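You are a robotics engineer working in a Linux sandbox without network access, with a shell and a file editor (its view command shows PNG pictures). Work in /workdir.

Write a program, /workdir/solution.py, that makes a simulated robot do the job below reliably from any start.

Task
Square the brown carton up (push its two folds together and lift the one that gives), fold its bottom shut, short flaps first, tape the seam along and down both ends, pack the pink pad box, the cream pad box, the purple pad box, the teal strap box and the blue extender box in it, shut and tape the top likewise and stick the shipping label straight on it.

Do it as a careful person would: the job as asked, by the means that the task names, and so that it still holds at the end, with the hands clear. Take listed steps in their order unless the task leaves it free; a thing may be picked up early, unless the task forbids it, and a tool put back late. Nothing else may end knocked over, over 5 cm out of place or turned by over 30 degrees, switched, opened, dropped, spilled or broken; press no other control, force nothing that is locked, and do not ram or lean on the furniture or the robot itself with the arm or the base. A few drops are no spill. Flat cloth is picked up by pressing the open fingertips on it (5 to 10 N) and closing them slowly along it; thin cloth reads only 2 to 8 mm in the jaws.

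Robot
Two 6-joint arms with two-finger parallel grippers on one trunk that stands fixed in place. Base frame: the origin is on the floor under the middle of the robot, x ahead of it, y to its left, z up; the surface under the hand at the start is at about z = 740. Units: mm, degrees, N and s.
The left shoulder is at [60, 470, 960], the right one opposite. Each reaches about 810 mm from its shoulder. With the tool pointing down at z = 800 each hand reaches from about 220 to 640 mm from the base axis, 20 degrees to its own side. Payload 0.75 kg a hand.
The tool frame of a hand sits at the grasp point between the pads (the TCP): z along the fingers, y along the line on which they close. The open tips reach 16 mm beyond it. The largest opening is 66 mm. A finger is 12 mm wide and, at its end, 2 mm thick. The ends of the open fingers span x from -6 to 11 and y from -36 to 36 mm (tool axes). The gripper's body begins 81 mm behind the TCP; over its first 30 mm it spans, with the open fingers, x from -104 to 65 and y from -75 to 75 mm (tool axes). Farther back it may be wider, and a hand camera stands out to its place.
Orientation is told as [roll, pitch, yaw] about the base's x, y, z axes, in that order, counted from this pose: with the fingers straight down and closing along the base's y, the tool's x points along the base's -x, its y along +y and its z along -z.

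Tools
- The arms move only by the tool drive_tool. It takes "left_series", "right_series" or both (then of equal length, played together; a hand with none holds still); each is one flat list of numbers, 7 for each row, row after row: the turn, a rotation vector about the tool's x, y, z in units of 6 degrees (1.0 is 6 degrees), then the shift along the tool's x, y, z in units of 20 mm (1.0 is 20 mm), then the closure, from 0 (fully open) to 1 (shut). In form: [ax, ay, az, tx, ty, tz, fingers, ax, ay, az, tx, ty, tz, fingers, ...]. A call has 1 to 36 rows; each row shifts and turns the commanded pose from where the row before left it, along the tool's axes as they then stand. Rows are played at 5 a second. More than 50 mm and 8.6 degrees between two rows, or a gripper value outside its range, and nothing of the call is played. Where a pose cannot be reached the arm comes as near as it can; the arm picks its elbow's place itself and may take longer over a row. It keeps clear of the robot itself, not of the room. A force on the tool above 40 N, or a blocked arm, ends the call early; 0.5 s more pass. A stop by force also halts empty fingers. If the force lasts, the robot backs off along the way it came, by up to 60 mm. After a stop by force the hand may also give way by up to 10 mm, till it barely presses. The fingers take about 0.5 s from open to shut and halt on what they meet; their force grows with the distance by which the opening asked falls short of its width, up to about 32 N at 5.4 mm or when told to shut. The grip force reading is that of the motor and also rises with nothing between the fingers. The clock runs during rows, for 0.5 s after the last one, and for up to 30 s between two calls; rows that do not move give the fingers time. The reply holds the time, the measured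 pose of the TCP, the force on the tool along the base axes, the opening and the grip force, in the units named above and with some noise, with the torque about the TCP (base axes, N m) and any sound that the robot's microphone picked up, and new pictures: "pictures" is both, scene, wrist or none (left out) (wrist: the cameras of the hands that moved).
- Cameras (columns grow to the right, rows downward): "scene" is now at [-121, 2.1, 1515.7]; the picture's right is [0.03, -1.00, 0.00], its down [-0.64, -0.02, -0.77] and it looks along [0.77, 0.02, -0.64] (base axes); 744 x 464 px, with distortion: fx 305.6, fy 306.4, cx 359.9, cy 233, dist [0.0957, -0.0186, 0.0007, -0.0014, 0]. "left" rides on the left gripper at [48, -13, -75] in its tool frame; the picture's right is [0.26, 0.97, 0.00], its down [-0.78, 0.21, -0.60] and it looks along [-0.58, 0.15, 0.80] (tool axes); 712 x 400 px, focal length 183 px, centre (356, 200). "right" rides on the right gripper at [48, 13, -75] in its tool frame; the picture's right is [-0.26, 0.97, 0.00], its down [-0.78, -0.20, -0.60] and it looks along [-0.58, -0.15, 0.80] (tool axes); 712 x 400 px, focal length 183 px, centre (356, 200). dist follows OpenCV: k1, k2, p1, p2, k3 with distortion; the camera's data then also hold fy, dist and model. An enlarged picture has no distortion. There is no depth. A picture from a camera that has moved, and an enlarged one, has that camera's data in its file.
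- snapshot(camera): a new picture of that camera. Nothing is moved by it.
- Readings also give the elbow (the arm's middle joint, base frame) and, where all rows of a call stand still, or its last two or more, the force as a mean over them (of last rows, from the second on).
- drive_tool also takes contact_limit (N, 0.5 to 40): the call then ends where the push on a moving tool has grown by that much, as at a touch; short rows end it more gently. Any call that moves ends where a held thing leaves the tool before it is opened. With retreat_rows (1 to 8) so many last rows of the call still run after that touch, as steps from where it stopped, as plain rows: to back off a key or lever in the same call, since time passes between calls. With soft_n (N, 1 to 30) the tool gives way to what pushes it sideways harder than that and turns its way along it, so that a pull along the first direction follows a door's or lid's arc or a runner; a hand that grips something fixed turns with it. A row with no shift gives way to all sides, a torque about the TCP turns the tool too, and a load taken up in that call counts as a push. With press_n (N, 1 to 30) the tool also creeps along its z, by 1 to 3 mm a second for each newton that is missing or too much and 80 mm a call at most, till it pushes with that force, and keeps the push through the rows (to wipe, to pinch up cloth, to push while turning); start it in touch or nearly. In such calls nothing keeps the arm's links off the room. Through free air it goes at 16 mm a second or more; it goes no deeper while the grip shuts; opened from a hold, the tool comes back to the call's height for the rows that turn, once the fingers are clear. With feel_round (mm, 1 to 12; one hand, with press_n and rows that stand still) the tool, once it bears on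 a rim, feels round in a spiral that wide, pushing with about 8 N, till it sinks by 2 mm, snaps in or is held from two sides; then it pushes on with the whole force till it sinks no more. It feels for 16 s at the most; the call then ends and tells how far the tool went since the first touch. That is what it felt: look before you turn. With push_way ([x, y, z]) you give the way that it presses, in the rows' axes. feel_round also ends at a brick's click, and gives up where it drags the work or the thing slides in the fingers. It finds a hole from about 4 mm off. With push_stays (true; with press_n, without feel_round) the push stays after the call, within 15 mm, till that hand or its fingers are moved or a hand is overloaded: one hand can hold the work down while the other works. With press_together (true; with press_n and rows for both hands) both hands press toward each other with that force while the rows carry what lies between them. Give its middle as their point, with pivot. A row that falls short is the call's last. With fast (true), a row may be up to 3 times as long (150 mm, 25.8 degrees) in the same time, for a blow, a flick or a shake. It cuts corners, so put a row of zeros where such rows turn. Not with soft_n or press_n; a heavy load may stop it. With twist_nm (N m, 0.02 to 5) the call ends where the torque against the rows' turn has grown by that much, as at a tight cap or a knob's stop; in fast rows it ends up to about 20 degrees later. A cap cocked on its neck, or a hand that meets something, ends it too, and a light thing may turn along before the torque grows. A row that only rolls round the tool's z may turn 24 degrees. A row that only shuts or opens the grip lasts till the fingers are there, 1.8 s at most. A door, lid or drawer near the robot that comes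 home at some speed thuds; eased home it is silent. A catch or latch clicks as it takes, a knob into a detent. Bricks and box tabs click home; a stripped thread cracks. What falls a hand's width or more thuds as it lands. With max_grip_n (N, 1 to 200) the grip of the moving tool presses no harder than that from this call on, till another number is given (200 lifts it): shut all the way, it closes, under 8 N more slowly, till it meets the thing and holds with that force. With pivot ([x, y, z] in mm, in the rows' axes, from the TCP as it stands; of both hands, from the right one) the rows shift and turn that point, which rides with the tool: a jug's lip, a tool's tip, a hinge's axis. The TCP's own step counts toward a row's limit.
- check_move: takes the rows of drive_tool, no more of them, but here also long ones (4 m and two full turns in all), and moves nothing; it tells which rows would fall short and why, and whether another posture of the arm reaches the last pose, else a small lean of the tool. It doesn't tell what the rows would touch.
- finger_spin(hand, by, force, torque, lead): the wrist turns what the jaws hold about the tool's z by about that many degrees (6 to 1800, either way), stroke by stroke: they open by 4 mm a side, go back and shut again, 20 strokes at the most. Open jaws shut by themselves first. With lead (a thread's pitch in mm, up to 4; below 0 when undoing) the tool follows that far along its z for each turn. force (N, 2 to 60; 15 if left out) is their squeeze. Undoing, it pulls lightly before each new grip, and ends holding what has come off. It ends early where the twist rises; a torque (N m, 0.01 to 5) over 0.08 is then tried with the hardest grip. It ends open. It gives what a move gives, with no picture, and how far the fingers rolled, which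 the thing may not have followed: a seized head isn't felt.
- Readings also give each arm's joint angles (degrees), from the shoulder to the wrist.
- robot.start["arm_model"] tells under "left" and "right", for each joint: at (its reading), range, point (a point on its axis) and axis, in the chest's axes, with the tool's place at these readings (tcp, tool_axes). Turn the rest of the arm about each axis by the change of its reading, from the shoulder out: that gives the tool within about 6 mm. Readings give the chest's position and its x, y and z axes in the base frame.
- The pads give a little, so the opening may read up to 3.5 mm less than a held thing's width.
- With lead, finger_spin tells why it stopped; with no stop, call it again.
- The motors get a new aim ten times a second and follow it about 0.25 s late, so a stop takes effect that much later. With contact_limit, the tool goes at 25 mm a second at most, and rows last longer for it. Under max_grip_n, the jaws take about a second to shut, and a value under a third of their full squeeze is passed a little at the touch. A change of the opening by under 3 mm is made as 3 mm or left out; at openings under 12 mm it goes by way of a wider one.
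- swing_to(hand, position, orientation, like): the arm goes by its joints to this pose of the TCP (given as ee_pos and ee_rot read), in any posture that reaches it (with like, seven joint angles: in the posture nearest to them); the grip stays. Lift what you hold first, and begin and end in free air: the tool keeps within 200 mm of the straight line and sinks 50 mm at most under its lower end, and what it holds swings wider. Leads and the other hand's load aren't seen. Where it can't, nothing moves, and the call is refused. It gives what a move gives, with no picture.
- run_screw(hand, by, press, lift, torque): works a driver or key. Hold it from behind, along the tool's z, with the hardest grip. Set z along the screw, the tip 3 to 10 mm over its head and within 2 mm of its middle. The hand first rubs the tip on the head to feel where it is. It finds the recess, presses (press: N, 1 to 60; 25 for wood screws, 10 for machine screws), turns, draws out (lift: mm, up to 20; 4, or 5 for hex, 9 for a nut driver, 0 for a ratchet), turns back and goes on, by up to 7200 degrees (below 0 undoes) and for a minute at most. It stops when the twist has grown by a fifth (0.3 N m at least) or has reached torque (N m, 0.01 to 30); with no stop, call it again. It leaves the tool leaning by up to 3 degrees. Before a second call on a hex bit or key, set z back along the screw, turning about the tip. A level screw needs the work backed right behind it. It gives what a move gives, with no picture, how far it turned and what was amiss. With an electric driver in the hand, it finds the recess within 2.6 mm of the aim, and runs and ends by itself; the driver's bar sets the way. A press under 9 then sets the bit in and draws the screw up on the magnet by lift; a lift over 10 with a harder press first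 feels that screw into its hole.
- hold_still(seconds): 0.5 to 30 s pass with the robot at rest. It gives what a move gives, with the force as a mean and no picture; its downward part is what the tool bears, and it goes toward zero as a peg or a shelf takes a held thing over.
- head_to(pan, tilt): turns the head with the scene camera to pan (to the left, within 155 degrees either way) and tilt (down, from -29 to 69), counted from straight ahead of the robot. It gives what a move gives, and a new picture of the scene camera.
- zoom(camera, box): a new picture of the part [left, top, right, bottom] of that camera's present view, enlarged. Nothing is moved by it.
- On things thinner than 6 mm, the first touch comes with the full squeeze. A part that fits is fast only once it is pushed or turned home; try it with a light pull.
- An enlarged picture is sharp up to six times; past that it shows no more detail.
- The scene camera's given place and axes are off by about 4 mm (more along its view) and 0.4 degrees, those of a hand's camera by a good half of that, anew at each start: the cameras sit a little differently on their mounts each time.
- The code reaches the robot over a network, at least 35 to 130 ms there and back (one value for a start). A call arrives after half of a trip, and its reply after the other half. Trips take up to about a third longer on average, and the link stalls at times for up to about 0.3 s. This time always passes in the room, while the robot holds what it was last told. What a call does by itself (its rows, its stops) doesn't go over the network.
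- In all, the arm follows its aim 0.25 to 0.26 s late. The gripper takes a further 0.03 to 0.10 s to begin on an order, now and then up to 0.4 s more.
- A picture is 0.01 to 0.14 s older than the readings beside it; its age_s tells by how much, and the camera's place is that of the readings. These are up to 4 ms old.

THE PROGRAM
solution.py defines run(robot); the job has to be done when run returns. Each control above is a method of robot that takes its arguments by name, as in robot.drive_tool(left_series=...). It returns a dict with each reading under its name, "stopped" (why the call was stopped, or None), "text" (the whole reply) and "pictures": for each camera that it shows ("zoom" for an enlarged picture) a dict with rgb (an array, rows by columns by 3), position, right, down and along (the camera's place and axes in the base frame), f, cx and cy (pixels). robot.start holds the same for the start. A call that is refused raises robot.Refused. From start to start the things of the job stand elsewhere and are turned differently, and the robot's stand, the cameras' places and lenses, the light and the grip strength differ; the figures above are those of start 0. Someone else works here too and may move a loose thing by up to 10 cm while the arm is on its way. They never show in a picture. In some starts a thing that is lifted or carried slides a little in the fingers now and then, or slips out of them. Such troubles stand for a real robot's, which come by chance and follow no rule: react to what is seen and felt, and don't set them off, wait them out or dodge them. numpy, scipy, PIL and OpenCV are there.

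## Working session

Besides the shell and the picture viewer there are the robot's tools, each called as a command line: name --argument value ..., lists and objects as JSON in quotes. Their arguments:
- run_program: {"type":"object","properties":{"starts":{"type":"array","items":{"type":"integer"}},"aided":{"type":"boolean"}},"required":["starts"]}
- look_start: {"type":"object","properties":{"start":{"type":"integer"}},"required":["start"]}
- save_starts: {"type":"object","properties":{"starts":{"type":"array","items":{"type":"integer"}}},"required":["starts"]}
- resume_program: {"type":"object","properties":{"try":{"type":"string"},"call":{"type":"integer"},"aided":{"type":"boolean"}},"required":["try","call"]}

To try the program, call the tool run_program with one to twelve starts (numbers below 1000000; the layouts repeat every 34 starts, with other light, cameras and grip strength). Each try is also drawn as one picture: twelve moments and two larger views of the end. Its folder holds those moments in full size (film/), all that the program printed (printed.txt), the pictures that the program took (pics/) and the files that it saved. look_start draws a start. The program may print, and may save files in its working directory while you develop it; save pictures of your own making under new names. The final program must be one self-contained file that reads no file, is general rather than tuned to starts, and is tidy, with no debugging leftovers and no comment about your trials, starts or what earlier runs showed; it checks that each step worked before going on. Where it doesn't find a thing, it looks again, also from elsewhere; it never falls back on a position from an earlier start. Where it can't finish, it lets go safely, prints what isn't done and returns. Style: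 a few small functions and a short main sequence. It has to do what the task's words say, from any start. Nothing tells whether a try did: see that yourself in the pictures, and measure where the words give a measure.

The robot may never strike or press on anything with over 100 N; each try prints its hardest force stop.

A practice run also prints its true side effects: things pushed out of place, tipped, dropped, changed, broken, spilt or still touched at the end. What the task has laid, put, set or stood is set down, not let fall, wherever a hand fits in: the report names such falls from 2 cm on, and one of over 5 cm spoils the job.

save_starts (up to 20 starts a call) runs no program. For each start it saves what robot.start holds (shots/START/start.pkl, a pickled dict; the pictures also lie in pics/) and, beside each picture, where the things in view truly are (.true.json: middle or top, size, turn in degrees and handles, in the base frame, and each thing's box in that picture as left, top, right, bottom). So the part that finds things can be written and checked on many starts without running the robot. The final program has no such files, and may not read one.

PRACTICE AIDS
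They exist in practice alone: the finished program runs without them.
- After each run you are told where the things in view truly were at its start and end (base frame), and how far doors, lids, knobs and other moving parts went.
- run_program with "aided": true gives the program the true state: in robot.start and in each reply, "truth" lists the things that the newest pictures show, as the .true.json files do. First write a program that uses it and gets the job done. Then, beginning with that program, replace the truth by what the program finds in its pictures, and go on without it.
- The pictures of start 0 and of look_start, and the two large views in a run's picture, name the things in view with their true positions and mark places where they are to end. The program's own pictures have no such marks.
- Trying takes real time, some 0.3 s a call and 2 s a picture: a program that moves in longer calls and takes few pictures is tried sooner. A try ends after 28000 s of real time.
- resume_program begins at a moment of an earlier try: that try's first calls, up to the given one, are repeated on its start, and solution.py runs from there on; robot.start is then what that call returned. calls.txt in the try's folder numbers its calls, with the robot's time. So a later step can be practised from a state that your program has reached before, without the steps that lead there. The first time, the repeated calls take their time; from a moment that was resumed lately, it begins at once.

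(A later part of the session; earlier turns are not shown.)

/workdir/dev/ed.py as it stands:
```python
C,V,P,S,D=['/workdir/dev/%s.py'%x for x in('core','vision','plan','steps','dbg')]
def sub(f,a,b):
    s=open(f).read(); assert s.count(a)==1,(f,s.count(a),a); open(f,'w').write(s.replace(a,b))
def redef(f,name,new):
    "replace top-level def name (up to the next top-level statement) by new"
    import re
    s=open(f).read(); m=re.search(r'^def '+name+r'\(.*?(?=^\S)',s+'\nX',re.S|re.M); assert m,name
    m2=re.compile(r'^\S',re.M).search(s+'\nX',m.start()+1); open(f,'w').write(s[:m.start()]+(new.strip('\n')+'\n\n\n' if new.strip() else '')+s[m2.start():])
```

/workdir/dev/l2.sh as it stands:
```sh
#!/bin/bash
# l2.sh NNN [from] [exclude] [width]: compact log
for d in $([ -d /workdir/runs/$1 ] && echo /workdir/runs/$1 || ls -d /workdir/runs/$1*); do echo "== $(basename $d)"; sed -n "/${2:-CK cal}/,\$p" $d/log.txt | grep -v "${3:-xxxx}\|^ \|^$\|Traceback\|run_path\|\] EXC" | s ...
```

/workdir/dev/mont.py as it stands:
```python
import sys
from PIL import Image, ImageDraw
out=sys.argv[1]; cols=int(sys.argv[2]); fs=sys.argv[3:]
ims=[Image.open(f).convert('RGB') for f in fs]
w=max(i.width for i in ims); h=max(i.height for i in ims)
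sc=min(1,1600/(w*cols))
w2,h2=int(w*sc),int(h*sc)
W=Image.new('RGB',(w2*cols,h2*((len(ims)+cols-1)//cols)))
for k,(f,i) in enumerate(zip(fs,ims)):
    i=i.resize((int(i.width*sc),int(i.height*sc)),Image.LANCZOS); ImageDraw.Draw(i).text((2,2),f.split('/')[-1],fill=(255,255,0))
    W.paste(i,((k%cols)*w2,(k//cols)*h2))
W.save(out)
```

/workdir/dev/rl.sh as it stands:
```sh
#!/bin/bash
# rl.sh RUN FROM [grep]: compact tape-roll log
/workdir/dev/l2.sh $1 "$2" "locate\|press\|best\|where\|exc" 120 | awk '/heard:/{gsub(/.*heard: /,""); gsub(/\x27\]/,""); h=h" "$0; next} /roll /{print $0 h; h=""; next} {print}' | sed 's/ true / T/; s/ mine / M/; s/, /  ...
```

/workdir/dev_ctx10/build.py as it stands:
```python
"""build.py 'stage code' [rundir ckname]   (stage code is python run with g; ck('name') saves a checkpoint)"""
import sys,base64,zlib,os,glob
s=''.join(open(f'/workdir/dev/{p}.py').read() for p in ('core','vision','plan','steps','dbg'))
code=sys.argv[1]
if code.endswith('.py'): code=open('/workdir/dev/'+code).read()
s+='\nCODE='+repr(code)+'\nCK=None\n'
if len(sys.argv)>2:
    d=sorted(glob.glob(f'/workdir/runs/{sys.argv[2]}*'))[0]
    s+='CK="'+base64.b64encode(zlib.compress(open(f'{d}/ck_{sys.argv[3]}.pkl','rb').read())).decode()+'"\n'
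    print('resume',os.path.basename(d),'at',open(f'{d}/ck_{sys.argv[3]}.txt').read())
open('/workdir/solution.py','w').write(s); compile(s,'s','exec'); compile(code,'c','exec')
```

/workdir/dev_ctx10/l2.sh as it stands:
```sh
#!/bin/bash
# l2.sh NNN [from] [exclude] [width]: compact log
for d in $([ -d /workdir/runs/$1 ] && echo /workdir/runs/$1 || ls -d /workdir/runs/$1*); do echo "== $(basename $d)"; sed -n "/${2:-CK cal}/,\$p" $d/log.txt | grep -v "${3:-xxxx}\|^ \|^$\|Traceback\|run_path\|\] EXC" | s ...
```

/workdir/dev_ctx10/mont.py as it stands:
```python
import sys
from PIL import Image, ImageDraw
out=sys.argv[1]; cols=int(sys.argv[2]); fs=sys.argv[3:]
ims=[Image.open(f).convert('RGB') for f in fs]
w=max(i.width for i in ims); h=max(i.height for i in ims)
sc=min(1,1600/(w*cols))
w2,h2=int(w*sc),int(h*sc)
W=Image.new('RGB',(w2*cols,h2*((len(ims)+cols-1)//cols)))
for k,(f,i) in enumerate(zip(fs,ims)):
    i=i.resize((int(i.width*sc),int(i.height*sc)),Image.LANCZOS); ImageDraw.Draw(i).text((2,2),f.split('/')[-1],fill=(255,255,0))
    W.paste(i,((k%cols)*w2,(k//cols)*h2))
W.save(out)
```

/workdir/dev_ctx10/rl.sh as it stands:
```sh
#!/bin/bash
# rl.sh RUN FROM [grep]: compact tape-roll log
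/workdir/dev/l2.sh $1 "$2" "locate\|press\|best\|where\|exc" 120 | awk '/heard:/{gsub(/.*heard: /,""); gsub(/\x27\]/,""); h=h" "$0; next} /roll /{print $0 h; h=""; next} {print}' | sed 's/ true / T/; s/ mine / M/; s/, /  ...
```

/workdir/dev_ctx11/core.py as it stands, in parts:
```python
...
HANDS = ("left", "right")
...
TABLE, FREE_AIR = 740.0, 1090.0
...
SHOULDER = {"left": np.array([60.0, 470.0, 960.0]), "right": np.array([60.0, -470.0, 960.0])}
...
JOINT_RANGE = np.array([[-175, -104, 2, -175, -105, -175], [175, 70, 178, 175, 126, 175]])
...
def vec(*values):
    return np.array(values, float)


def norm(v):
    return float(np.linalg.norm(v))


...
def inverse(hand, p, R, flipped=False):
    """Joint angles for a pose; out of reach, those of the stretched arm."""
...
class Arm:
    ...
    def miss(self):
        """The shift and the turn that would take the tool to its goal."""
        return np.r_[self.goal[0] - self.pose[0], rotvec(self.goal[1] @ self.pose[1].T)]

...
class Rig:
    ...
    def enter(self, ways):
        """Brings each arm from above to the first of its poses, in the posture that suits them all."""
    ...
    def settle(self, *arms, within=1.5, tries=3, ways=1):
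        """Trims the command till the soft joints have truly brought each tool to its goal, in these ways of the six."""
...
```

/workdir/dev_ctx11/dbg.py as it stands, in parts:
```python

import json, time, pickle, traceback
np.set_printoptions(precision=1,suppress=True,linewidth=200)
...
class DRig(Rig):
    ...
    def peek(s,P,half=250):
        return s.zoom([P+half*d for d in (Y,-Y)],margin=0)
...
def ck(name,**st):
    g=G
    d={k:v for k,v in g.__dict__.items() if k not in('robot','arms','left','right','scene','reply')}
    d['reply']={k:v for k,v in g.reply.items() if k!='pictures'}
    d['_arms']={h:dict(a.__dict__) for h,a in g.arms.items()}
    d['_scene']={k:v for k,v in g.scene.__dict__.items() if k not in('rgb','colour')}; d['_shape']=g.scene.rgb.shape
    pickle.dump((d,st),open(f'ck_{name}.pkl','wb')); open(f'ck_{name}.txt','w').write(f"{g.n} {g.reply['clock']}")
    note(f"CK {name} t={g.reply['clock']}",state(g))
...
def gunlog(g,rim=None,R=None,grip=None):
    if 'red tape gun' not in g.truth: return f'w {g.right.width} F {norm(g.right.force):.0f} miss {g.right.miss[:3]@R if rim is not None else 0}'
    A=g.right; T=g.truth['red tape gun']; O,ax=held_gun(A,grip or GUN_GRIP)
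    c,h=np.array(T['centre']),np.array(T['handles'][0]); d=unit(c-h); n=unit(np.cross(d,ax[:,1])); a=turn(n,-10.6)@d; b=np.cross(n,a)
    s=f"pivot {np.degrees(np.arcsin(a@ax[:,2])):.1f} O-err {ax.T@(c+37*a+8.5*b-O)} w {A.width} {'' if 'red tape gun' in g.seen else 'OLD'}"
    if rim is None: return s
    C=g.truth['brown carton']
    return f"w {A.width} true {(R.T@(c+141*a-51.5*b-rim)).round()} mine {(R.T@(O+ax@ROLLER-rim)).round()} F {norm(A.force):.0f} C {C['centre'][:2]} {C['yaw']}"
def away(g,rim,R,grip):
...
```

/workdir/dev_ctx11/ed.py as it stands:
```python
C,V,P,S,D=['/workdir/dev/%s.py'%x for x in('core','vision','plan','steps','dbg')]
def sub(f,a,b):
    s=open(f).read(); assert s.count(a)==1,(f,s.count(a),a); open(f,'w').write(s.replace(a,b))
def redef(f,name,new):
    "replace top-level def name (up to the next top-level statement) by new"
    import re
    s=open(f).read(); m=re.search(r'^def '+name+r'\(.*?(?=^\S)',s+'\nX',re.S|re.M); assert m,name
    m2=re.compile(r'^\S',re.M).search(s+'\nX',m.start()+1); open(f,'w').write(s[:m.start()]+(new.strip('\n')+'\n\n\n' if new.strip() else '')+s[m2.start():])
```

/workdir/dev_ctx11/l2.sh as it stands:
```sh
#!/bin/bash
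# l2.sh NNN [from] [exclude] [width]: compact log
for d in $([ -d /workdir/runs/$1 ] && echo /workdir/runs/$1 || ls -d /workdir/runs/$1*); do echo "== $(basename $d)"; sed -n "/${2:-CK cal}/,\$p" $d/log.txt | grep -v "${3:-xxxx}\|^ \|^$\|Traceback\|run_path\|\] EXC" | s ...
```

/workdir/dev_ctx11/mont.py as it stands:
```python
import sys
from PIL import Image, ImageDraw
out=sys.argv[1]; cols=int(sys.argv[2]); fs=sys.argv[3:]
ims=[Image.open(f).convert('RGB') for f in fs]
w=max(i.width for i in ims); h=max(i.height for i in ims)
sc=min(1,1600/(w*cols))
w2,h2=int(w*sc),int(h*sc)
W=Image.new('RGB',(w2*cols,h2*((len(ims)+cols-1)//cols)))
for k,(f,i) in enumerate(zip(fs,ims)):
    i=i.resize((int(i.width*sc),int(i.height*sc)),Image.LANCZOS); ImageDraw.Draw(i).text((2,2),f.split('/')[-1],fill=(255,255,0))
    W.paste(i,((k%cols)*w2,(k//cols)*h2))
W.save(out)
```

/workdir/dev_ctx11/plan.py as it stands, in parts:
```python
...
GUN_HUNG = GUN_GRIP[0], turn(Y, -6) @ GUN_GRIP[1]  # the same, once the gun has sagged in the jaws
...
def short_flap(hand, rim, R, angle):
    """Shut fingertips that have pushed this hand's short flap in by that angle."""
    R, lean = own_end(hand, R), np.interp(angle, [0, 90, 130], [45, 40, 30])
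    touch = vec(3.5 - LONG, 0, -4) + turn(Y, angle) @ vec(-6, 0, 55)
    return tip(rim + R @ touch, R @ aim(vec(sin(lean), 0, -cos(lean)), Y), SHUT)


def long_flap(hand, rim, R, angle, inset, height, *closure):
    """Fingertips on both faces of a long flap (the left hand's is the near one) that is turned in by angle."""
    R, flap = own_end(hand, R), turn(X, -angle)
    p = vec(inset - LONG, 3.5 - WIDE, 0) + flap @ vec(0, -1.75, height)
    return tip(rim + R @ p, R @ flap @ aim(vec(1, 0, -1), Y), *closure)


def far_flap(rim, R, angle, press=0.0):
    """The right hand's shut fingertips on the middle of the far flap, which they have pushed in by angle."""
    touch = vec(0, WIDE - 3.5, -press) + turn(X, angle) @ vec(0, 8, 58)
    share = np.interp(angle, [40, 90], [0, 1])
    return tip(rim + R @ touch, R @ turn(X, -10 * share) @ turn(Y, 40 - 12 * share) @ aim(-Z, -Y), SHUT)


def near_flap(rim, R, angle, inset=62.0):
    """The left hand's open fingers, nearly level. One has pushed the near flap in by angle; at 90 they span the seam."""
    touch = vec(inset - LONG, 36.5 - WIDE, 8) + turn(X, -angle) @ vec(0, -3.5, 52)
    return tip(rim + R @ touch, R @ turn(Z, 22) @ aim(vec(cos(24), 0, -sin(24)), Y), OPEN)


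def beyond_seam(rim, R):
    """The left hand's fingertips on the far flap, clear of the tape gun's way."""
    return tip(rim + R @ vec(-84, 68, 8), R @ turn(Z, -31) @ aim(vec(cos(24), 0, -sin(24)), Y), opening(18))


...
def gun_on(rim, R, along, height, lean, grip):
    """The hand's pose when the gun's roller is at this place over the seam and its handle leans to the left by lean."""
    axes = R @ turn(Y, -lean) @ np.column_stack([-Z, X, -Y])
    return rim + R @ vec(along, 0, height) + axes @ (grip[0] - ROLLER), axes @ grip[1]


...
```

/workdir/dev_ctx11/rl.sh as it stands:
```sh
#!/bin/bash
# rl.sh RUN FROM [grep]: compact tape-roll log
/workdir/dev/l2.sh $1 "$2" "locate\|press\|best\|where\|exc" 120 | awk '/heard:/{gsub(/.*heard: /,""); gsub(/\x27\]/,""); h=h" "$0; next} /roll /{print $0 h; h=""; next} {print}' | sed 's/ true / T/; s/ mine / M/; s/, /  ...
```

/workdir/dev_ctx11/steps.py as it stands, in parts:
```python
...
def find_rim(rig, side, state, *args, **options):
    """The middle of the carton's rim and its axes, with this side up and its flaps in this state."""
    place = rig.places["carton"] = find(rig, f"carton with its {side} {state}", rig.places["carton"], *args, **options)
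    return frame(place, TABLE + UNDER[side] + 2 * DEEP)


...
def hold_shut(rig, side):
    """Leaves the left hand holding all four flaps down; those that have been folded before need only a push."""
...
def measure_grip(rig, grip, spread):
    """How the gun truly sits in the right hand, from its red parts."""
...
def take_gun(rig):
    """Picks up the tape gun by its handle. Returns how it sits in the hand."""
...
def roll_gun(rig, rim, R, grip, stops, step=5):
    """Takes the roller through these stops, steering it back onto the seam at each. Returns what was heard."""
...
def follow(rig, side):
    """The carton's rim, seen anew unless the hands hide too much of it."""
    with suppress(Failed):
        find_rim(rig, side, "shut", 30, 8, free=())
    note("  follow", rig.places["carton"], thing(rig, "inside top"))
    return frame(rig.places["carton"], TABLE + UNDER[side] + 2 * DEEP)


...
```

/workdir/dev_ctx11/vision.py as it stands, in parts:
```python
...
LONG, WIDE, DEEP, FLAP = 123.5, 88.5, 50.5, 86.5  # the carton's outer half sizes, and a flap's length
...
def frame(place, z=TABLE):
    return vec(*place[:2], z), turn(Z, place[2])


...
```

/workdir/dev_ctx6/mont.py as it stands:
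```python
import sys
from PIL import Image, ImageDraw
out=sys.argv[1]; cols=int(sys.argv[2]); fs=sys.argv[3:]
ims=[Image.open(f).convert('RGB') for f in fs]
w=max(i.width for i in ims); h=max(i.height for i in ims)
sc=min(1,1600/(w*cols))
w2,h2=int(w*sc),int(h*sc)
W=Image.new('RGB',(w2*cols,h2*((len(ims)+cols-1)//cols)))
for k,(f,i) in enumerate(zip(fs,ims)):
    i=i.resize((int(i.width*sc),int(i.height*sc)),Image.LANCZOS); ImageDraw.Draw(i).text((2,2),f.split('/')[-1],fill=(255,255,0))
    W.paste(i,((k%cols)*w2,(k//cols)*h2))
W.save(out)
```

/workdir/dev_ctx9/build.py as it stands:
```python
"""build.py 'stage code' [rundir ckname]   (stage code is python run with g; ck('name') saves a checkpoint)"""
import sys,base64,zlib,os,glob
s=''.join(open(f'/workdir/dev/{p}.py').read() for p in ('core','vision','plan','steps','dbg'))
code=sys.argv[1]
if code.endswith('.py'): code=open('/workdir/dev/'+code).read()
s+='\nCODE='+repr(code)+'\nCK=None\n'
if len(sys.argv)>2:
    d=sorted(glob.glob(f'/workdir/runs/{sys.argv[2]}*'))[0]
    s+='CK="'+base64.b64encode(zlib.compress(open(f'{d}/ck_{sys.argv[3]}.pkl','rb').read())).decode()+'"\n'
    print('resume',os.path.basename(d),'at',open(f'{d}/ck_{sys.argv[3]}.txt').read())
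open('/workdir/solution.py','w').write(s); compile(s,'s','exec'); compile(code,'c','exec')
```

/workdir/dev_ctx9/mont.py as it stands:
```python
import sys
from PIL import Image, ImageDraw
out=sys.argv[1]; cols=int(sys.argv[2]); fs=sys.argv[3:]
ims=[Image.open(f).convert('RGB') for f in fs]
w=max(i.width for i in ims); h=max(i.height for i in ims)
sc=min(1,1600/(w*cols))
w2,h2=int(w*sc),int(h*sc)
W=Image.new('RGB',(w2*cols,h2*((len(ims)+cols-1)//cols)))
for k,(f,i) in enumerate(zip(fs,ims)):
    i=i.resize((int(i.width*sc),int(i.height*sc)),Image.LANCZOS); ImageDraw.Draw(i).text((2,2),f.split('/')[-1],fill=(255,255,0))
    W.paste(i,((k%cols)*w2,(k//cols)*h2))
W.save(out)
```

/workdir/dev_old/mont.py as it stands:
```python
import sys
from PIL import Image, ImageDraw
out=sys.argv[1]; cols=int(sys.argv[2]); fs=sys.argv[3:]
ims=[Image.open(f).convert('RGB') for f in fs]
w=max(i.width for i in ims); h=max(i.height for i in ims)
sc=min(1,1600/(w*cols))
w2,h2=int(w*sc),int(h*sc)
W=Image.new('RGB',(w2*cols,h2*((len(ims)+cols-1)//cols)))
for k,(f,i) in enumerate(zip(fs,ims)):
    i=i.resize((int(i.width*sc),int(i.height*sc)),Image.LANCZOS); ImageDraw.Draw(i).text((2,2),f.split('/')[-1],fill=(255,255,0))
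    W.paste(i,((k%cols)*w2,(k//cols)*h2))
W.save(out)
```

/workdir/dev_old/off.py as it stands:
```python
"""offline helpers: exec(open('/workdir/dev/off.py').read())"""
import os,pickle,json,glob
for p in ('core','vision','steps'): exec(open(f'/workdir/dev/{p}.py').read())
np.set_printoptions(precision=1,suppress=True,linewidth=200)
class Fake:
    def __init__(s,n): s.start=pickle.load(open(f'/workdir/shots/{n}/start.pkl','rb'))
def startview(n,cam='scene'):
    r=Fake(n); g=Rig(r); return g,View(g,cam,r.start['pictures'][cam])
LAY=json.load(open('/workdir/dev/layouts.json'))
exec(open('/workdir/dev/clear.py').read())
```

```bash
cd /workdir && dev/rl.sh 080_start21 "CK turn_bottom_up" | head -40 | cut -c1-110;  dev/rl.sh 080_start21 "CK blue" | head -44 | cut -c1-110
```

```text
== 080_start21
[135] CK turn_bottom_up t=183.4 C(old) None None tilt None
[148] short C(old) None None tilt None
[154] rolled C(old) None None tilt None
[159] behind C(old) None None tilt None
[160] far C(old) None None tilt None
[169] round C(old) None None tilt None
[180] held C(old) None None tilt None L p[362.1 -149.2 944.2] e[0.4 2.3 -1.4] F[-0 -1 18] w65.9 R p[221.2 -398
[180] CK held_bottom t=265 C(old) None None tilt None
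[196] lifted w 21.9 F 13 miss 0
[197] grip [-1 0.6 -2.5 -0.3 -3.5 0.6] 0.92
[200] REFUSED swing_to it found no way there; nothing moved
[205] grip [2.9 2.2 0.2 0.3 0.2 -0.3] 0.75
[206] follow [384.5 -221.3 -75.5] 
[207] [152 -32 10] w 21.9 F 3 miss [-1.1 0.9 1.7]
[211] [108 -32 10] w 22.6 F 18 miss [-5.9 -1.1 -1.4] rip
[212] [108 -19 10] w 22.8 F 17 miss [-4.4 0.9 1.5]
[213] [108 -6 10] w 22.8 F 16 miss [-3.3 -0 1.5] rip
[214] [128 6 10] w 22.2 F 12 miss [0.6 -0.1 0.6]
[215] [120 22 12] w 22 F 16 miss [1.3 1.6 -1 ]
[216] follow [395.5 -220.1 -75.8] 
[217] [105 18 12] w 22 F 15 miss [0.8 -0.8 -1.1]
[218] [103 9 12] w 22 F 15 miss [2 -2 -9.3]
[219] [101 3 12] w 22 F 15 miss [0.6 -1.4 -14.6]
[220] [98 -2 12] w 22 F 14 miss [-0.1 0.9 -19.3]
[221] [75 -2 12] w 22 F 11 miss [-2.5 1 -19.2]
[222] [50 -2 12] w 22 F 11 miss [-3.6 -0.8 -19.5]
[232] bears C(old) None None tilt None L p[444.9 -105.9 944.7] e[-0.1 2.1 2.7] F[2 -2 23] w18.2
[233] follow [395.9 -221.5 -76 ] 
[234] [20 -2 12] w 22 F 11 miss [-3.2 0.2 -19.5]
[235] [-7 -2 12] w 22 F 11 miss [-2.8 -1 -19.7] snap
[236] [-34 -2 12] w 22 F 11 miss [-3.4 -1 -19.8]
[237] [-61 -2 12] w 22 F 12 miss [-4 -1 -19.7]
[238] [-88 -2 12] w 22 F 13 miss [-4.2 -0.4 -19.8]
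[239] [-115 -2 12] w 22 F 13 miss [-3.9 0.1 -20.1]
[240] [-136 -2 25] w 22.2 F 13 miss [2.1 4.2 -11.4]
[241] [-154 -4 46] w 22 F 33 miss [3.3 2.6 0.7]
[245] [-112 -4 46] w 22.2 F 35 miss [11.8 5.1 1.2]
[246] [-112 -18 46] w 22.2 F 12 miss [10.8 2.6 -5.6]
[247] [-112 -32 46] w 22.2 F 12 miss [10.5 1.1 -6.6]
== 080_start21
[761] CK blue t=1114 C(old) None None tilt None
[776] short C(old) None None tilt None
[782] rolled C(old) None None tilt None
[787] behind C(old) None None tilt None
[788] far C(old) None None tilt None
[797] round C(old) None None tilt None
[808] held C(old) None None tilt None L p[337.1 -190.4 859.5] e[0.3 3.9 -3 ] F[2 -5 19] w65.9 R p[220.9 -399.7
[808] CK held_top t=1196.3 C(old) None None tilt None
[821] lifted w 21.9 F 14 miss 0
[822] grip [-3 0.1 -2.1 -0.5 -3.3 0.1] 0.75
[829] grip [3.7 2.3 0.2 0.3 -0.1 0.1] 0.75
[830] follow [364.1 -263.7 -72.1] 
[831] [152 -32 10] w 21.9 F 4 miss [2 2.4 3.1]
[835] ! drive_tool ['right hand out of reach approached as far as the arm can: row 7 (row 7: joint 6 at its en
[835] [108 -32 10] w 21.9 F 15 miss [0 0 0]
[836] ! drive_tool ['right hand out of reach approached as far as the arm can: row 3 (row 3: joint 6 at its en
[836] [108 -19 10] w 22 F 17 miss [0 0 0]
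[837] ! drive_tool ['right hand out of reach approached as far as the arm can: row 2 (row 2: joint 6 at its en
[837] [108 -6 10] w 22.2 F 16 miss [0 0 0]
[838] ! drive_tool ['right hand out of reach approached as far as the arm can: row 2 (row 2: joint 6 at its en
[838] [128 6 10] w 22 F 15 miss [0 0 0]
[839] ! drive_tool ['right hand out of reach approached as far as the arm can: row 1 (row 1: joint 6 at its en
[839] [120 22 12] w 22 F 14 miss [0 0 0]
[840] follow [363.9 -263.3 -72.1] 
[841] ! drive_tool ['right hand out of reach approached as far as the arm can: row 1 (row 1: joint 6 at its en
[841] [105 18 12] w 22 F 13 miss [0 0 0]
[842] ! drive_tool ['right hand out of reach approached as far as the arm can: row 1 (row 1: joint 6 at its en
[842] [103 9 12] w 22 F 15 miss [0 0 0]
[843] ! drive_tool ['right hand out of reach approached as far as the arm can: row 1 (row 1: joint 6 at its en
[843] [101 3 12] w 22 F 13 miss [0 0 0]
[844] ! drive_tool ['right hand out of reach approached as far as the arm can: row 1 (row 1: joint 6 at its en
[844] [98 -2 12] w 22 F 8 miss [0 0 0]
[845] ! drive_tool ['right hand out of reach approached as far as the arm can: row 1 (row 1: joint 6 at its en
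[845] [75 -2 12] w 22 F 10 miss [0 0 0]
[846] ! drive_tool ['right hand out of reach approached as far as the arm can: row 1 (row 1: joint 6 at its en
[846] [50 -2 12] w 22 F 11 miss [0 0 0]
[856] bears C(old) None None tilt None L p[409.7 -146.7 860.9] e[3.6 1.5 1.9] F[-5 5 23] w18.4
[857] follow [364.9 -264.4 -72 ] 
[858] ! drive_tool ['right hand out of reach approached as far as the arm can: row 1 (row 1: joint 6 at its en
[858] [20 -2 12] w 22 F 11 miss [0 0 0]
[859] ! drive_tool ['right hand out of reach approached as far as the arm can: row 1 (row 1: joint 6 at its en
[859] [-7 -2 12] w 22 F 10 miss [0 0 0]
[860] ! drive_tool ['right hand out of reach approached as far as the arm can: row 1 (row 1: joint 6 at its en
```

```bash
cd /workdir && cat > dev/m1.py <<'EOF'
exec(open('/workdir/dev/off.py').read())
def reach(hand,p,R): return 606-norm(p-200*R[:,2]-SHOULDER[hand])
def sl(hand,poses,fl):
    best=(999,'')
    for P in poses:
        q=inverse(hand,*P[:2],fl); m=np.minimum(q-JOINT_RANGE[0],JOINT_RANGE[1]-q); m[2]=min(m[2],reach(hand,*P[:2])/1.5-3); m[4]=min(m[4],abs(q[4])-5)
        if m.min()<best[0]: best=(m.min(),str(m.argmin()+1))
    return best
def cf(hand,poses):
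    a=[sl(hand,poses,f) for f in(False,True)]; k=int(a[1][0]>a[0][0]); return a[k][0],a[k][1]+'nf'[k]
for height in (187.5,104.5):
  for yaw in (-60,-70,-80):
    print('height',height,'yaw',yaw,'  cells: gun / left hold / left flaps / right flaps')
    for x in (340,380,420):
        s=''
        for y in (-160,-200,-240,-280,-320):
            rim,R=frame(vec(x,y,yaw),TABLE+height)
            gun=cf('right',[gun_on(rim,R,*at,GUN_HUNG) for at in ((-LONG-30,-4,46),(LONG+28,-34,10),(LONG-15,-34,10),(-LONG+11,-34,46))])
            lh=cf('left',[beyond_seam(rim,R)])
            o=[]
            for hand in HANDS:
                last = [near_flap(rim, R, 0), near_flap(rim, R, 90)] if hand == "left" else [far_flap(rim, R, 25), far_flap(rim, R, 90)]
                o.append(cf(hand,last + [short_flap(hand, rim, R, 105), long_flap(hand, rim, R, 0, 40, 100), long_flap(hand, rim, R, 50, 40, 0)]))
            s+=' | '+' '.join(f'{a:3.0f}:{b}' for a,b in (gun,lh,*o))
        print(x,s)
EOF
python3 dev/m1.py
```

```text
height 187.5 yaw -60   cells: gun / left hold / left flaps / right flaps
340  |   8:4f  34:5n  23:5n   8:5f |   2:6n  31:5n  22:5n   6:5f |   7:6n  29:5n   3:3n   4:5f |  27:5n  24:2n -22:3n   2:6n |  32:5n  16:2n -47:3n   3:6n
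380  |   1:4f  37:2n  27:5n   2:5f |   2:4f  32:2n  22:3n   1:5f |  14:6n  26:2n  -2:3n  -1:5f |  25:5n  19:2n -27:3n  -2:6n |  30:5n   3:3n -51:3n  -1:6n
420  |  -0:6n  32:2n  23:5n  -8:3n |   4:6n  27:2n  13:3n  -3:3n |  20:6n  20:2n -10:3n  -2:6n |  25:5n   8:3n -34:3n  -3:6n |  29:5n -13:3n -58:3n  -4:6n
height 187.5 yaw -70   cells: gun / left hold / left flaps / right flaps
340  | -15:3n  34:2n  19:5n  17:5f |  11:3n  29:2n  19:5n  14:5f |   3:4f  23:2n  11:3n  11:5f |   5:4f  15:2n -13:3n   8:5f |  19:6n  -6:3n -38:3n   5:6n
380  | -16:3n  29:2n  15:5n  12:5f |   8:5f  23:2n  15:5n  10:5f |   3:6n  16:2n   1:3n   7:5f |   1:6n  -2:3n -23:3n   4:5f |  22:6n -22:3n -47:3n   1:5f
420  | -19:3n  22:2n  11:5n   6:5f |   5:3f  16:2n  11:3n   5:5f |   2:6n  -1:3n -11:3n   2:5f |   6:6n -19:3n -34:3n  -1:5f |  24:5n -39:3n -58:3n  -4:6n
height 187.5 yaw -80   cells: gun / left hold / left flaps / right flaps
340  | -43:3n  25:2n   9:5n  25:5f | -18:3n  19:2n   7:5n  22:5f |   7:3n   5:3n   7:5n  18:5f |   4:5f -15:3n -16:3n  14:5f |   4:6n -35:3n -40:3n  10:5f
380  | -47:3n  18:2n   5:5n  22:5f | -22:3n   5:3n   3:5n  19:5f |   3:3n -13:3n  -4:3n  15:5f |   8:5f -32:3n -27:3n  12:5f |   0:6n -52:3n -50:3n   8:5f
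420  | -52:3n   1:3n   2:5f  18:5f | -27:3n -16:3n  -2:5n  15:5f |  -3:3n -33:3n -17:3n  12:5f |   6:4f -51:3n -40:3n   9:5f |  -0:4f -70:3n -62:3n   5:5f
height 104.5 yaw -60   cells: gun / left hold / left flaps / right flaps
340  |   7:5n  31:2n  20:5n  18:5f |   6:5n  27:2n  23:5n  16:5f |   6:6n  22:2n  14:2n  15:6n |  10:5n  16:2n  -8:3n  16:6n |  17:5n   9:2n -33:3n  16:6n
380  |   6:5f  27:2n  22:5n  13:5f |   6:5n  23:2n  20:2n  11:5f |   6:5n  18:2n   8:3n   9:6n |  10:5n  11:2n -16:3n  10:6n |  16:5n   1:2n -41:3n  11:6n
420  |   5:6n  23:2n  24:2n   5:5f |   3:4f  18:2n  16:2n   4:5f |   6:5n  12:2n  -2:3n   3:6n |  10:5n   4:2n -27:3n   4:6n |  16:5n -11:3n -51:3n   5:6n
height 104.5 yaw -70   cells: gun / left hold / left flaps / right flaps
340  |  -0:3n  25:2n  18:5n  27:5f |  13:5n  21:2n  22:5n  24:5f |   8:5f  15:2n  15:2n  21:5f |   9:5f   7:2n  -5:3n  20:6n |  10:5n -10:2n -30:3n  20:6n
380  |  -2:3n  20:2n  19:5n  22:5f |   9:5n  15:2n  18:5n  20:5f |   5:4f   9:2n   9:3n  18:5f |   6:5f  -3:2n -15:3n  15:6n |   8:5n -20:3n -40:3n  14:6n
420  |  -5:3n  14:2n  17:5n  17:5f |   7:5n   8:2n  14:5n  15:5f |   5:5n  -2:2n  -4:2n  13:5f |   3:6n -17:3n -27:3n  10:5f |   7:5n -37:3n -51:3n   9:6n
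height 104.5 yaw -80   cells: gun / left hold / left flaps / right flaps
340  | -30:3n  17:2n  14:4f  30:4f |  -3:3n  11:2n  15:5n  30:4f |  20:5n   2:2n  11:5n  28:5f |  13:5n -13:3n  -8:3n  26:6n |  11:5n -33:3n -32:3n  25:6n
380  | -33:3n  10:2n  14:5f  29:4f |  -7:3n   2:2n  11:5n  28:4f |  15:5n -11:3n   4:3n  25:5f |   9:5n -30:3n -19:3n  22:5f |   7:5n -50:3n -43:3n  19:6n
420  | -38:3n  -1:2n  10:5f  27:4f | -13:3n -14:3n   7:5n  25:5f |  12:5n -31:3n  -9:3n  22:5f |   7:5n -49:3n -32:3n  19:5f |   6:5n -68:3n -55:3n  15:5f
```

```bash
cd /workdir && cat > dev/m2.py <<'EOF'
exec(open('/workdir/dev/off.py').read())
for height,pl in ((187.5,(385,-220,-75)),(187.5,(360,-230,-68)),(104.5,(364,-264,-72)),(104.5,(360,-220,-72))):
    rim,R=frame(vec(*pl),TABLE+height); print(height,pl)
    for at in ((LONG+28,-34,10),(LONG+28,-34,20),(LONG-4,22,12),(50,0,12),(-115,0,12),(-LONG-30,-4,46),(-LONG+11,-34,46),(-LONG+11,-34,54)):
        P=gun_on(rim,R,*at,GUN_HUNG); print('  ',vec(*at).round(),inverse('right',*P,False).round(),inverse('right',*P,True).round()[3:])
EOF
python3 dev/m2.py; ls runs/080_start27/pics | grep "^[23][0-9][0-9].*png" | tr '\n' ' '
```

```text
187.5 (385, -220, -75)
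   [152. -34.  10.] [  22.  -24.  124.  -23.   32. -164.] [157. -32.  16.]
   [152. -34.  20.] [  34.  -21.  124.  -46.   40. -143.] [134. -40.  37.]
   [120.  22.  12.] [  32.  -23.  113.  -29.   46. -156.] [151. -46.  24.]
   [50.  0. 12.] [  46.  -17.  113.  -42.   50. -137.] [138. -50.  43.]
   [-115.    0.   12.] [  68.    4.   90.  -49.   67. -120.] [131. -67.  60.]
   [-154.   -4.   46.] [  81.   47.   34.  -64.  100. -148.] [ 116. -100.   32.]
   [-112.  -34.   46.] [  79.   36.   62.  -63.   91. -135.] [117. -91.  45.]
   [-112.  -34.   54.] [  81.   44.   52.  -67.   97. -141.] [113. -97.  39.]
187.5 (360, -230, -68)
   [152. -34.  10.] [ 17. -26. 126.  -5.  29. 173.] [175. -29.  -7.]
   [152. -34.  20.] [  31.  -25.  127.  -37.   34. -158.] [143. -34.  22.]
   [120.  22.  12.] [  28.  -27.  116.  -18.   42. -172.] [162. -42.   8.]
   [50.  0. 12.] [  45.  -23.  118.  -36.   46. -146.] [144. -46.  34.]
   [-115.    0.   12.] [  72.   -4.  100.  -49.   63. -121.] [131. -63.  59.]
   [-154.   -4.   46.] [  87.   32.   61.  -63.   94. -138.] [117. -94.  42.]
   [-112.  -34.   46.] [  85.   25.   79.  -63.   87. -129.] [117. -87.  51.]
   [-112.  -34.   54.] [  86.   33.   72.  -66.   92. -134.] [114. -92.  46.]
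104.5 (364, -264, -72)
   [152. -34.  10.] [ 10. -23. 141.  -1.  12. 168.] [179. -12. -12.]
   [152. -34.  20.] [  25.  -22.  142.  -63.   21. -130.] [117. -21.  50.]
   [120.  22.  12.] [  22.  -28.  133.  -25.   27. -164.] [155. -27.  16.]
   [50.  0. 12.] [  41.  -23.  134.  -50.   33. -129.] [130. -33.  51.]
   [-115.    0.   12.] [  69.   -4.  115.  -57.   54. -105.] [123. -54.  75.]
   [-154.   -4.   46.] [  84.   33.   76.  -63.   88. -123.] [117. -88.  57.]
   [-112.  -34.   46.] [  82.   29.   90.  -64.   82. -115.] [116. -82.  65.]
   [-112.  -34.   54.] [  84.   37.   83.  -66.   87. -120.] [114. -87.  60.]
104.5 (360, -220, -72)
   [152. -34.  10.] [  22.  -21.  139.  -39.   15. -147.] [141. -15.  33.]
   [152. -34.  20.] [  36.  -18.  139.  -67.   29. -119.] [113. -29.  61.]
   [120.  22.  12.] [  33.  -24.  130.  -39.   32. -145.] [141. -32.  35.]
   [50.  0. 12.] [  49.  -17.  129.  -54.   39. -120.] [126. -39.  60.]
   [-115.    0.   12.] [  72.    4.  106.  -56.   58. -105.] [124. -58.  75.]
   [-154.   -4.   46.] [  85.   43.   59.  -62.   92. -129.] [118. -92.  51.]
   [-112.  -34.   46.] [  83.   37.   76.  -63.   85. -120.] [117. -85.  60.]
   [-112.  -34.   54.] [  85.   45.   67.  -65.   91. -127.] [115. -91.  53.]
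208_zoom.png 218_zoom.png 233_zoom.png 234_zoom.png 235_zoom.png 245_zoom.png 266_zoom.png 283_zoom.png 284_zoom.png 288_zoom.png 298_zoom.png 309_zoom.png 310_zoom.png 321_zoom.png 339_zoom.png 369_zoom.png 384_zoom.png 385_zoom.png 386_zoom.png 389_left.png 395_right.png 399_scene.png 
```

```bash
cd /workdir && cat dev/clear.py | head -40; python3 dev/mont.py view/a.png 2 runs/080_start27/pics/{266,284,288,298}_zoom.png
```

```text
"""offline clearance model: boxes (centre, axes, half sizes)"""
def box(p,R,lo,hi): lo,hi=np.array(lo,float),np.array(hi,float); return p+R@((lo+hi)/2),R,(hi-lo)/2
def seg(a,b,r):
    z=unit(b-a); R=aim(z,Y if abs(z[1])<.9 else X); return (a+b)/2,R,vec(r,r,norm(b-a)/2)
def hand_boxes(hand,p,R,w=66,flipped=False,arm=True):
    B={}
    for s in (-1,1):
        for k,(z0,z1,x0,x1,t) in enumerate(((0,16,-6,10,4),(-20,0,-13,15,11),(-40,-20,-21,22,18),(-81,-40,-30,30,25))):
            y=sorted((s*w/2,s*(w/2+t))); B[f'finger{s}{k}']=box(p,R,(x0,y[0],z0),(x1,y[1],z1))
    B['rail']=box(p,R,(-35,-75,-105),(35,75,-81)); s=1 if hand=='right' else -1
    B['cube']=box(p,R,(36,13*s-14,-92),(65,13*s+14,-63)); B['d405']=box(p,R,(-104,-23,-138),(-35,23,-100)); B['body']=box(p,R,(-35,-35,-215),(35,35,-105))
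    if arm:
        q=inverse(hand,p,R,flipped); e=SHOULDER[hand]+turn(Z,q[0])@turn(Y,q[1])@vec(60,0,300)
        B['fore']=seg(e,p-200*R[:,2],30); B['upper']=seg(SHOULDER[hand],e,35)
    return B
def gun_boxes(O,A):
    B={f'roll{k}':box(O,A@turn(Z,k),(-50,-21,-29),(50,21,29)) for k in (0,45,90,135)}
    B['handle']=box(O,A,(-190,-37,-18),(-57,-14,18)); B['roller']=box(O,A,(92,-70,-29),(116,-46,29)); B['nose']=box(O,A,(40,-55,-29),(93,-25,29)); return B
def points(b):
    c,R,h=b; g=[np.linspace(-x,x,max(2,int(x/7)+1)) for x in h]; P=np.array(np.meshgrid(*g)).reshape(3,-1).T
    return P[(np.abs(np.abs(P)-h)<1e-6).any(1)]@R.T+c
def sdf(P,b):
    c,R,h=b; d=np.abs((P-c)@R)-h; return np.linalg.norm(np.maximum(d,0),axis=1)+np.minimum(d.max(1),0)
def gap(A,B):
    best=(1e9,)
    for i,a in A.items():
        Pa=None
        for j,b in B.items():
            if norm(a[0]-b[0])-norm(a[2])-norm(b[2])>best[0]: continue
            if Pa is None: Pa=points(a)
            d=min(sdf(Pa,b).min(),sdf(points(b),a).min())
            if d<best[0]: best=(round(d),i,j)
    return best
```

View /workdir/view/a.png

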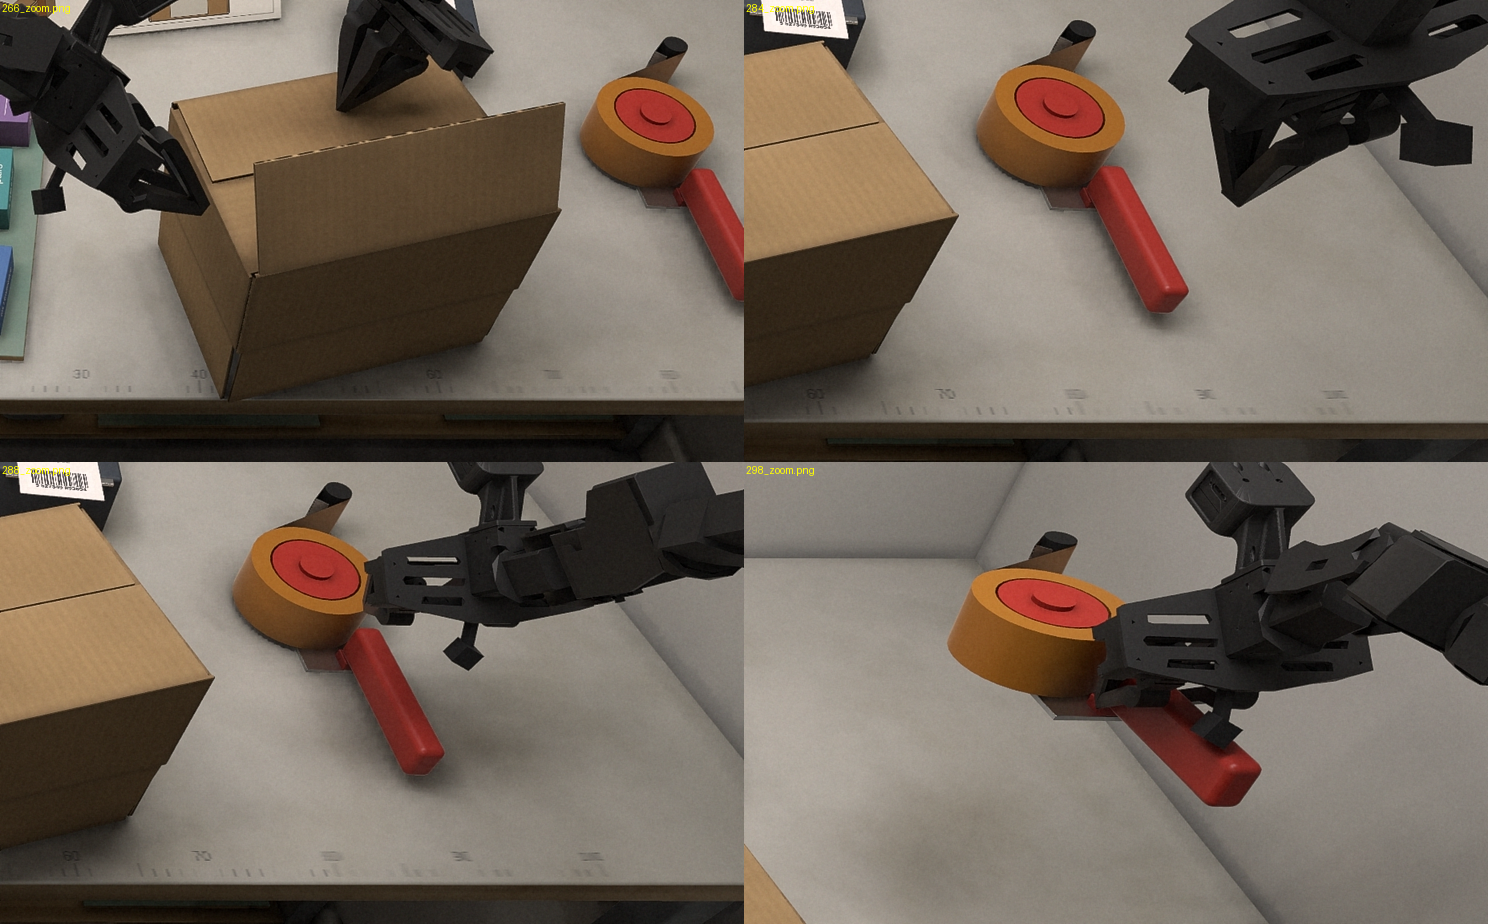

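```bash
cd /workdir && python3 dev/mont.py view/a.png 2 runs/080_start27/pics/{309,310,321,339}_zoom.png
```

```text
(no output)
```

View /workdir/view/a.png

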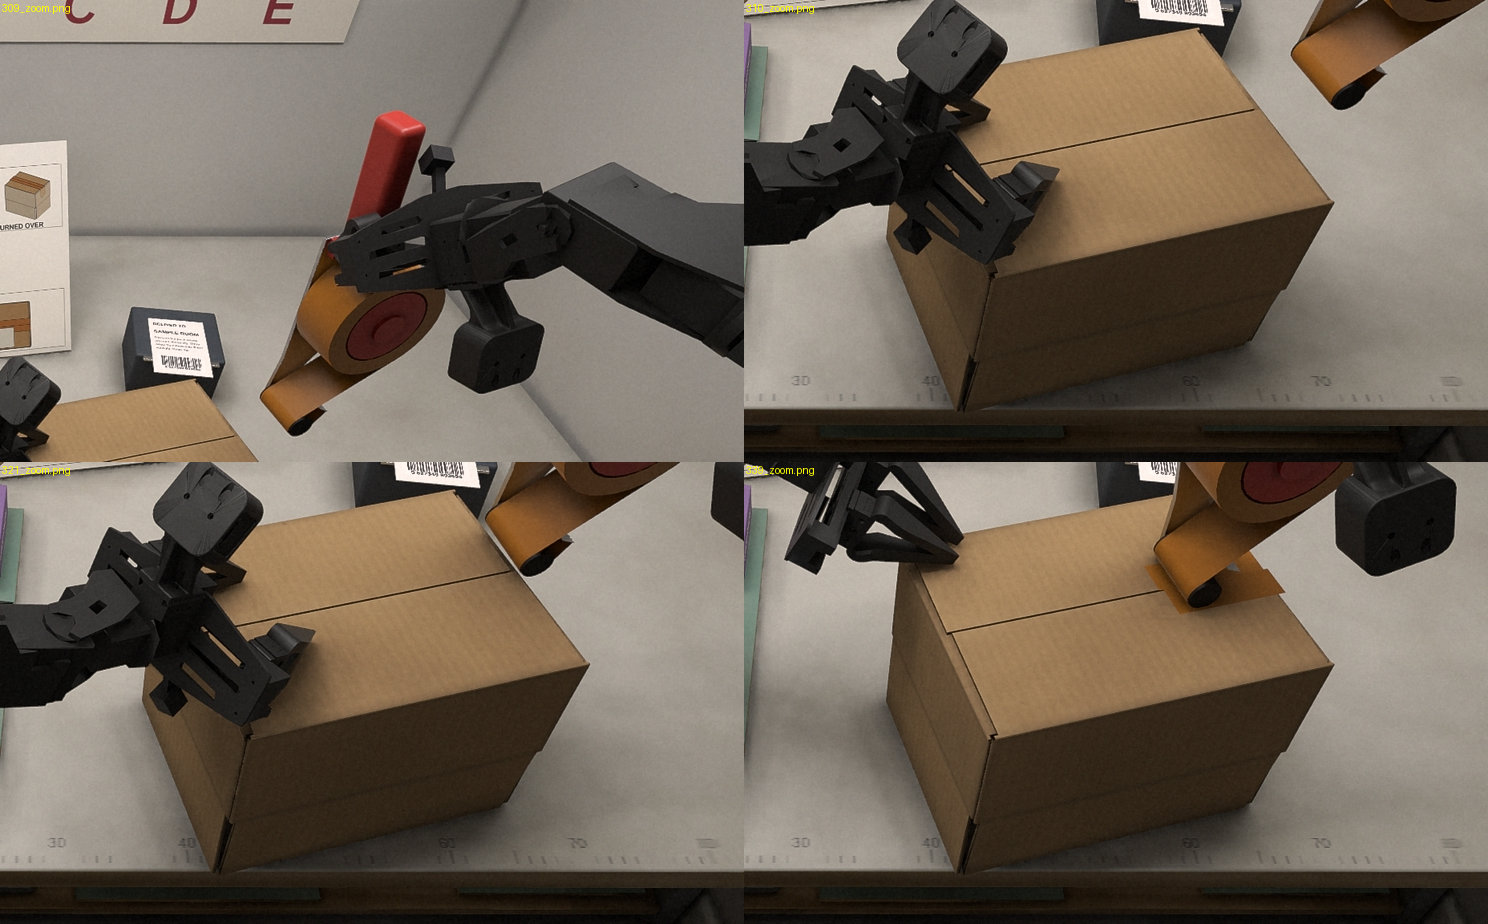

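```bash
cd /workdir && cat dev/build.py && python3 - <<'EOF'
exec(open('dev/ed.py').read())
sub(D,"""    return f"w {A.width} true""","""    lean=np.degrees(np.arctan2(a@R[:,0],-a[2])); tilt=np.degrees(np.arcsin(a@R[:,1]))
    return f"w {A.width} lean {lean:.0f} tilt {tilt:.0f} miss {(A.miss[:3]@R).round()} true""")
sub(D,"""    g=G
    d={k""","""    g=G
    while os.path.exists(f'ck_{name}.pkl'): name+='+'
    d={k""")
sub(D,"import json, time, pickle, traceback","import json, time, pickle, traceback, os")
EOF
cat > dev/e31.py <<'EOF'
def prep(side):
    hold_shut(g,side); rim,R=find_rim(g,side,"shut",40,8,free=("right",)); grip=take_gun(g)
    stroke = (LONG + 40, 40, 10), (LONG + 28, -32, 10), (-100, 12, 12), (-LONG - 15, 0, 45), (-LONG - 15, -30, 45)
    g.enter({g.right: [gun_on(rim, R, *at, grip) for at in stroke]})
    grip=measure_grip(g, grip, [5, 1.5, 0.4, 1, 8, 2]); rim,R=follow(g,side); ck('wall',rim=rim,R=R,grip=grip); return rim,R,grip
def wall(rim,R,grip,lean,depth=-32):
    roll_gun(g,rim,R,grip,[(LONG+28,depth,lean)],15); g.settle(g.right)
    for x in range(8,-46,-6):
        if 'rip' in roll_gun(g,rim,R,grip,[(LONG+x,depth,lean)],3): break
    g.peek(rim+R@vec(LONG,0,20),130)
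EOF
cat dev/e31.py > dev/e32.py; echo "wall(*prep('bottom'),10)" >> dev/e32.py; python3 dev/build.py e32.py 080_start27 turn_bottom_up
```

```text
"""build.py 'stage code' [rundir ckname]...   (stage code is python run with g; ck('name') saves a checkpoint)"""
import sys,base64,zlib,os,glob
s=''.join(open(f'/workdir/dev/{p}.py').read() for p in ('core','vision','plan','steps','dbg'))
code=sys.argv[1]
if code.endswith('.py'): code=open('/workdir/dev/'+code).read()
s+='\nCODE='+repr(code)+'\nCK={}\n'
for run,name in zip(sys.argv[2::2],sys.argv[3::2]):
    d=sorted(glob.glob(f'/workdir/runs/{run}*'))[0]; n,t=open(f'{d}/ck_{name}.txt').read().split()
    s+=f'CK[{t}]="'+base64.b64encode(zlib.compress(open(f'{d}/ck_{name}.pkl','rb').read())).decode()+'"\n'
    print('resume',os.path.basename(d),'at',n,t)
open('/workdir/solution.py','w').write(s); compile(s,'s','exec'); compile(code,'c','exec')
resume 080_start27 at 202 263.7
```

resume_program --try "080_start27" --call 202 --aided true

```text
start 27: the program ran to its end; ended at 393 s after 86 calls; force stops 0; side effects: order carton back bottom is still touched; order carton front bottom is still touched; order gun is still touched; picture: runs/081_start27/film.png
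truly, at the start (base frame, mm): pink pad box middle [562.0, 152.0, 767.0], turned -2.0 degrees; brown carton inside top [426.0, -123.0, 828.0], turned -100.0 degrees; cream pad box middle [418.0, 161.0, 767.0], turned -7.0 degrees; purple pad box middle [602.0, 63.0, 767.0], turned -4.0 degrees; teal strap box middle [479.0, 71.0, 764.0], turned -1.0 degrees; blue extender box middle [368.0, 78.0, 764.0], turned -8.0 degrees; shipping label middle [685.0, -367.0, 815.0], turned -98.0 degrees; goods board middle [490.0, 113.0, 744.0], turned -94.0 degrees; brown carton left bottom flap middle [387.0, -81.0, 749.0], turned to 0.0 degrees (shut 90.0, open 0.0); brown carton back bottom flap middle [348.0, -282.0, 752.0], turned to 0.0 degrees (shut 90.0, open 0.0); brown carton front bottom flap middle [377.0, -115.0, 742.0], turned to 0.0 degrees (shut 90.0, open 0.0); brown carton left wall middle [476.0, -97.0, 749.0], turned to 2.0 degrees (shut 90.0, open 0.0); brown carton back wall middle [440.0, -299.0, 752.0], turned to 178.0 degrees (shut 90.0, open 0.0); brown carton left top flap middle [564.0, -112.0, 749.0], turned to 0.0 degrees (shut 90.0, open 0.0); brown carton back top flap middle [532.0, -315.0, 752.0], turned to 0.0 degrees (shut 90.0, open 0.0); brown carton front top flap middle [562.0, -148.0, 742.0], turned to 0.0 degrees (shut 90.0, open 0.0)
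truly, at the end (base frame, mm): brown carton middle [302.0, -243.0, 877.0], turned -76.0 degrees; pink pad box middle [566.0, 160.0, 767.0], turned -1.0 degrees; brown carton inside top [387.0, -222.0, 921.0], turned -76.0 degrees; cream pad box middle [421.0, 167.0, 767.0], turned -6.0 degrees; purple pad box middle [607.0, 71.0, 767.0], turned -3.0 degrees; teal strap box middle [486.0, 85.0, 764.0], turned -1.0 degrees; blue extender box middle [372.0, 83.0, 764.0], turned -7.0 degrees; shipping label middle [685.0, -367.0, 815.0], turned -98.0 degrees; brown carton left bottom flap middle [368.0, -144.0, 923.0], turned to 90.0 degrees (shut 90.0, open 0.0); red tape gun middle [430.0, -343.0, 1048.0], turned -75.0 degrees; brown carton left wall middle [357.0, -102.0, 876.0], turned to 91.0 degrees (shut 90.0, open 0.0); brown carton back bottom flap middle [428.0, -209.0, 927.0], turned to 90.3 degrees (shut 90.0, open 0.0); brown carton front bottom flap middle [344.0, -233.0, 927.0], turned to 90.3 degrees (shut 90.0, open 0.0); brown carton back wall middle [470.0, -198.0, 877.0], turned to 89.0 degrees (shut 90.0, open 0.0); brown carton right bottom flap middle [404.0, -297.0, 924.0], turned to 90.0 degrees (shut 90.0, open 0.0); brown carton left top flap middle [358.0, -103.0, 786.0], turned to 0.0 degrees (shut 90.0, open 0.0)
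truly, parts that move: brown carton left bottom flap turns from 90 (shut) to 0 (open) degrees: 0 at the start, 0 to 94.5 on the way, 90 at the end; brown carton back bottom flap turns from 90 (shut) to 0 (open) degrees: 0 at the start, 0 to 90.3 on the way, 90.3 at the end; brown carton front bottom flap turns from 90 (shut) to 0 (open) degrees: 0 at the start, 0 to 90.3 on the way, 90.3 at the end; brown carton left wall turns from 90 (shut) to 0 (open) degrees: 2 at the start, 2 to 135 on the way, 91 at the end; brown carton back wall turns from 90 (shut) to 0 (open) degrees: 178 at the start, 45 to 178 on the way, 89 at the end; brown carton left top flap turns from 90 (shut) to 0 (open) degrees: 0 at the start, 0 to 0 on the way, 0 at the end; brown carton back top flap turns from 90 (shut) to 0 (open) degrees: 0 at the start, -0.9 to 1.1 on the way, -0.5 at the end; brown carton front top flap turns from 90 (shut) to 0 (open) degrees: 0 at the start, 0 to 2.4 on the way, 2.4 at the end
```

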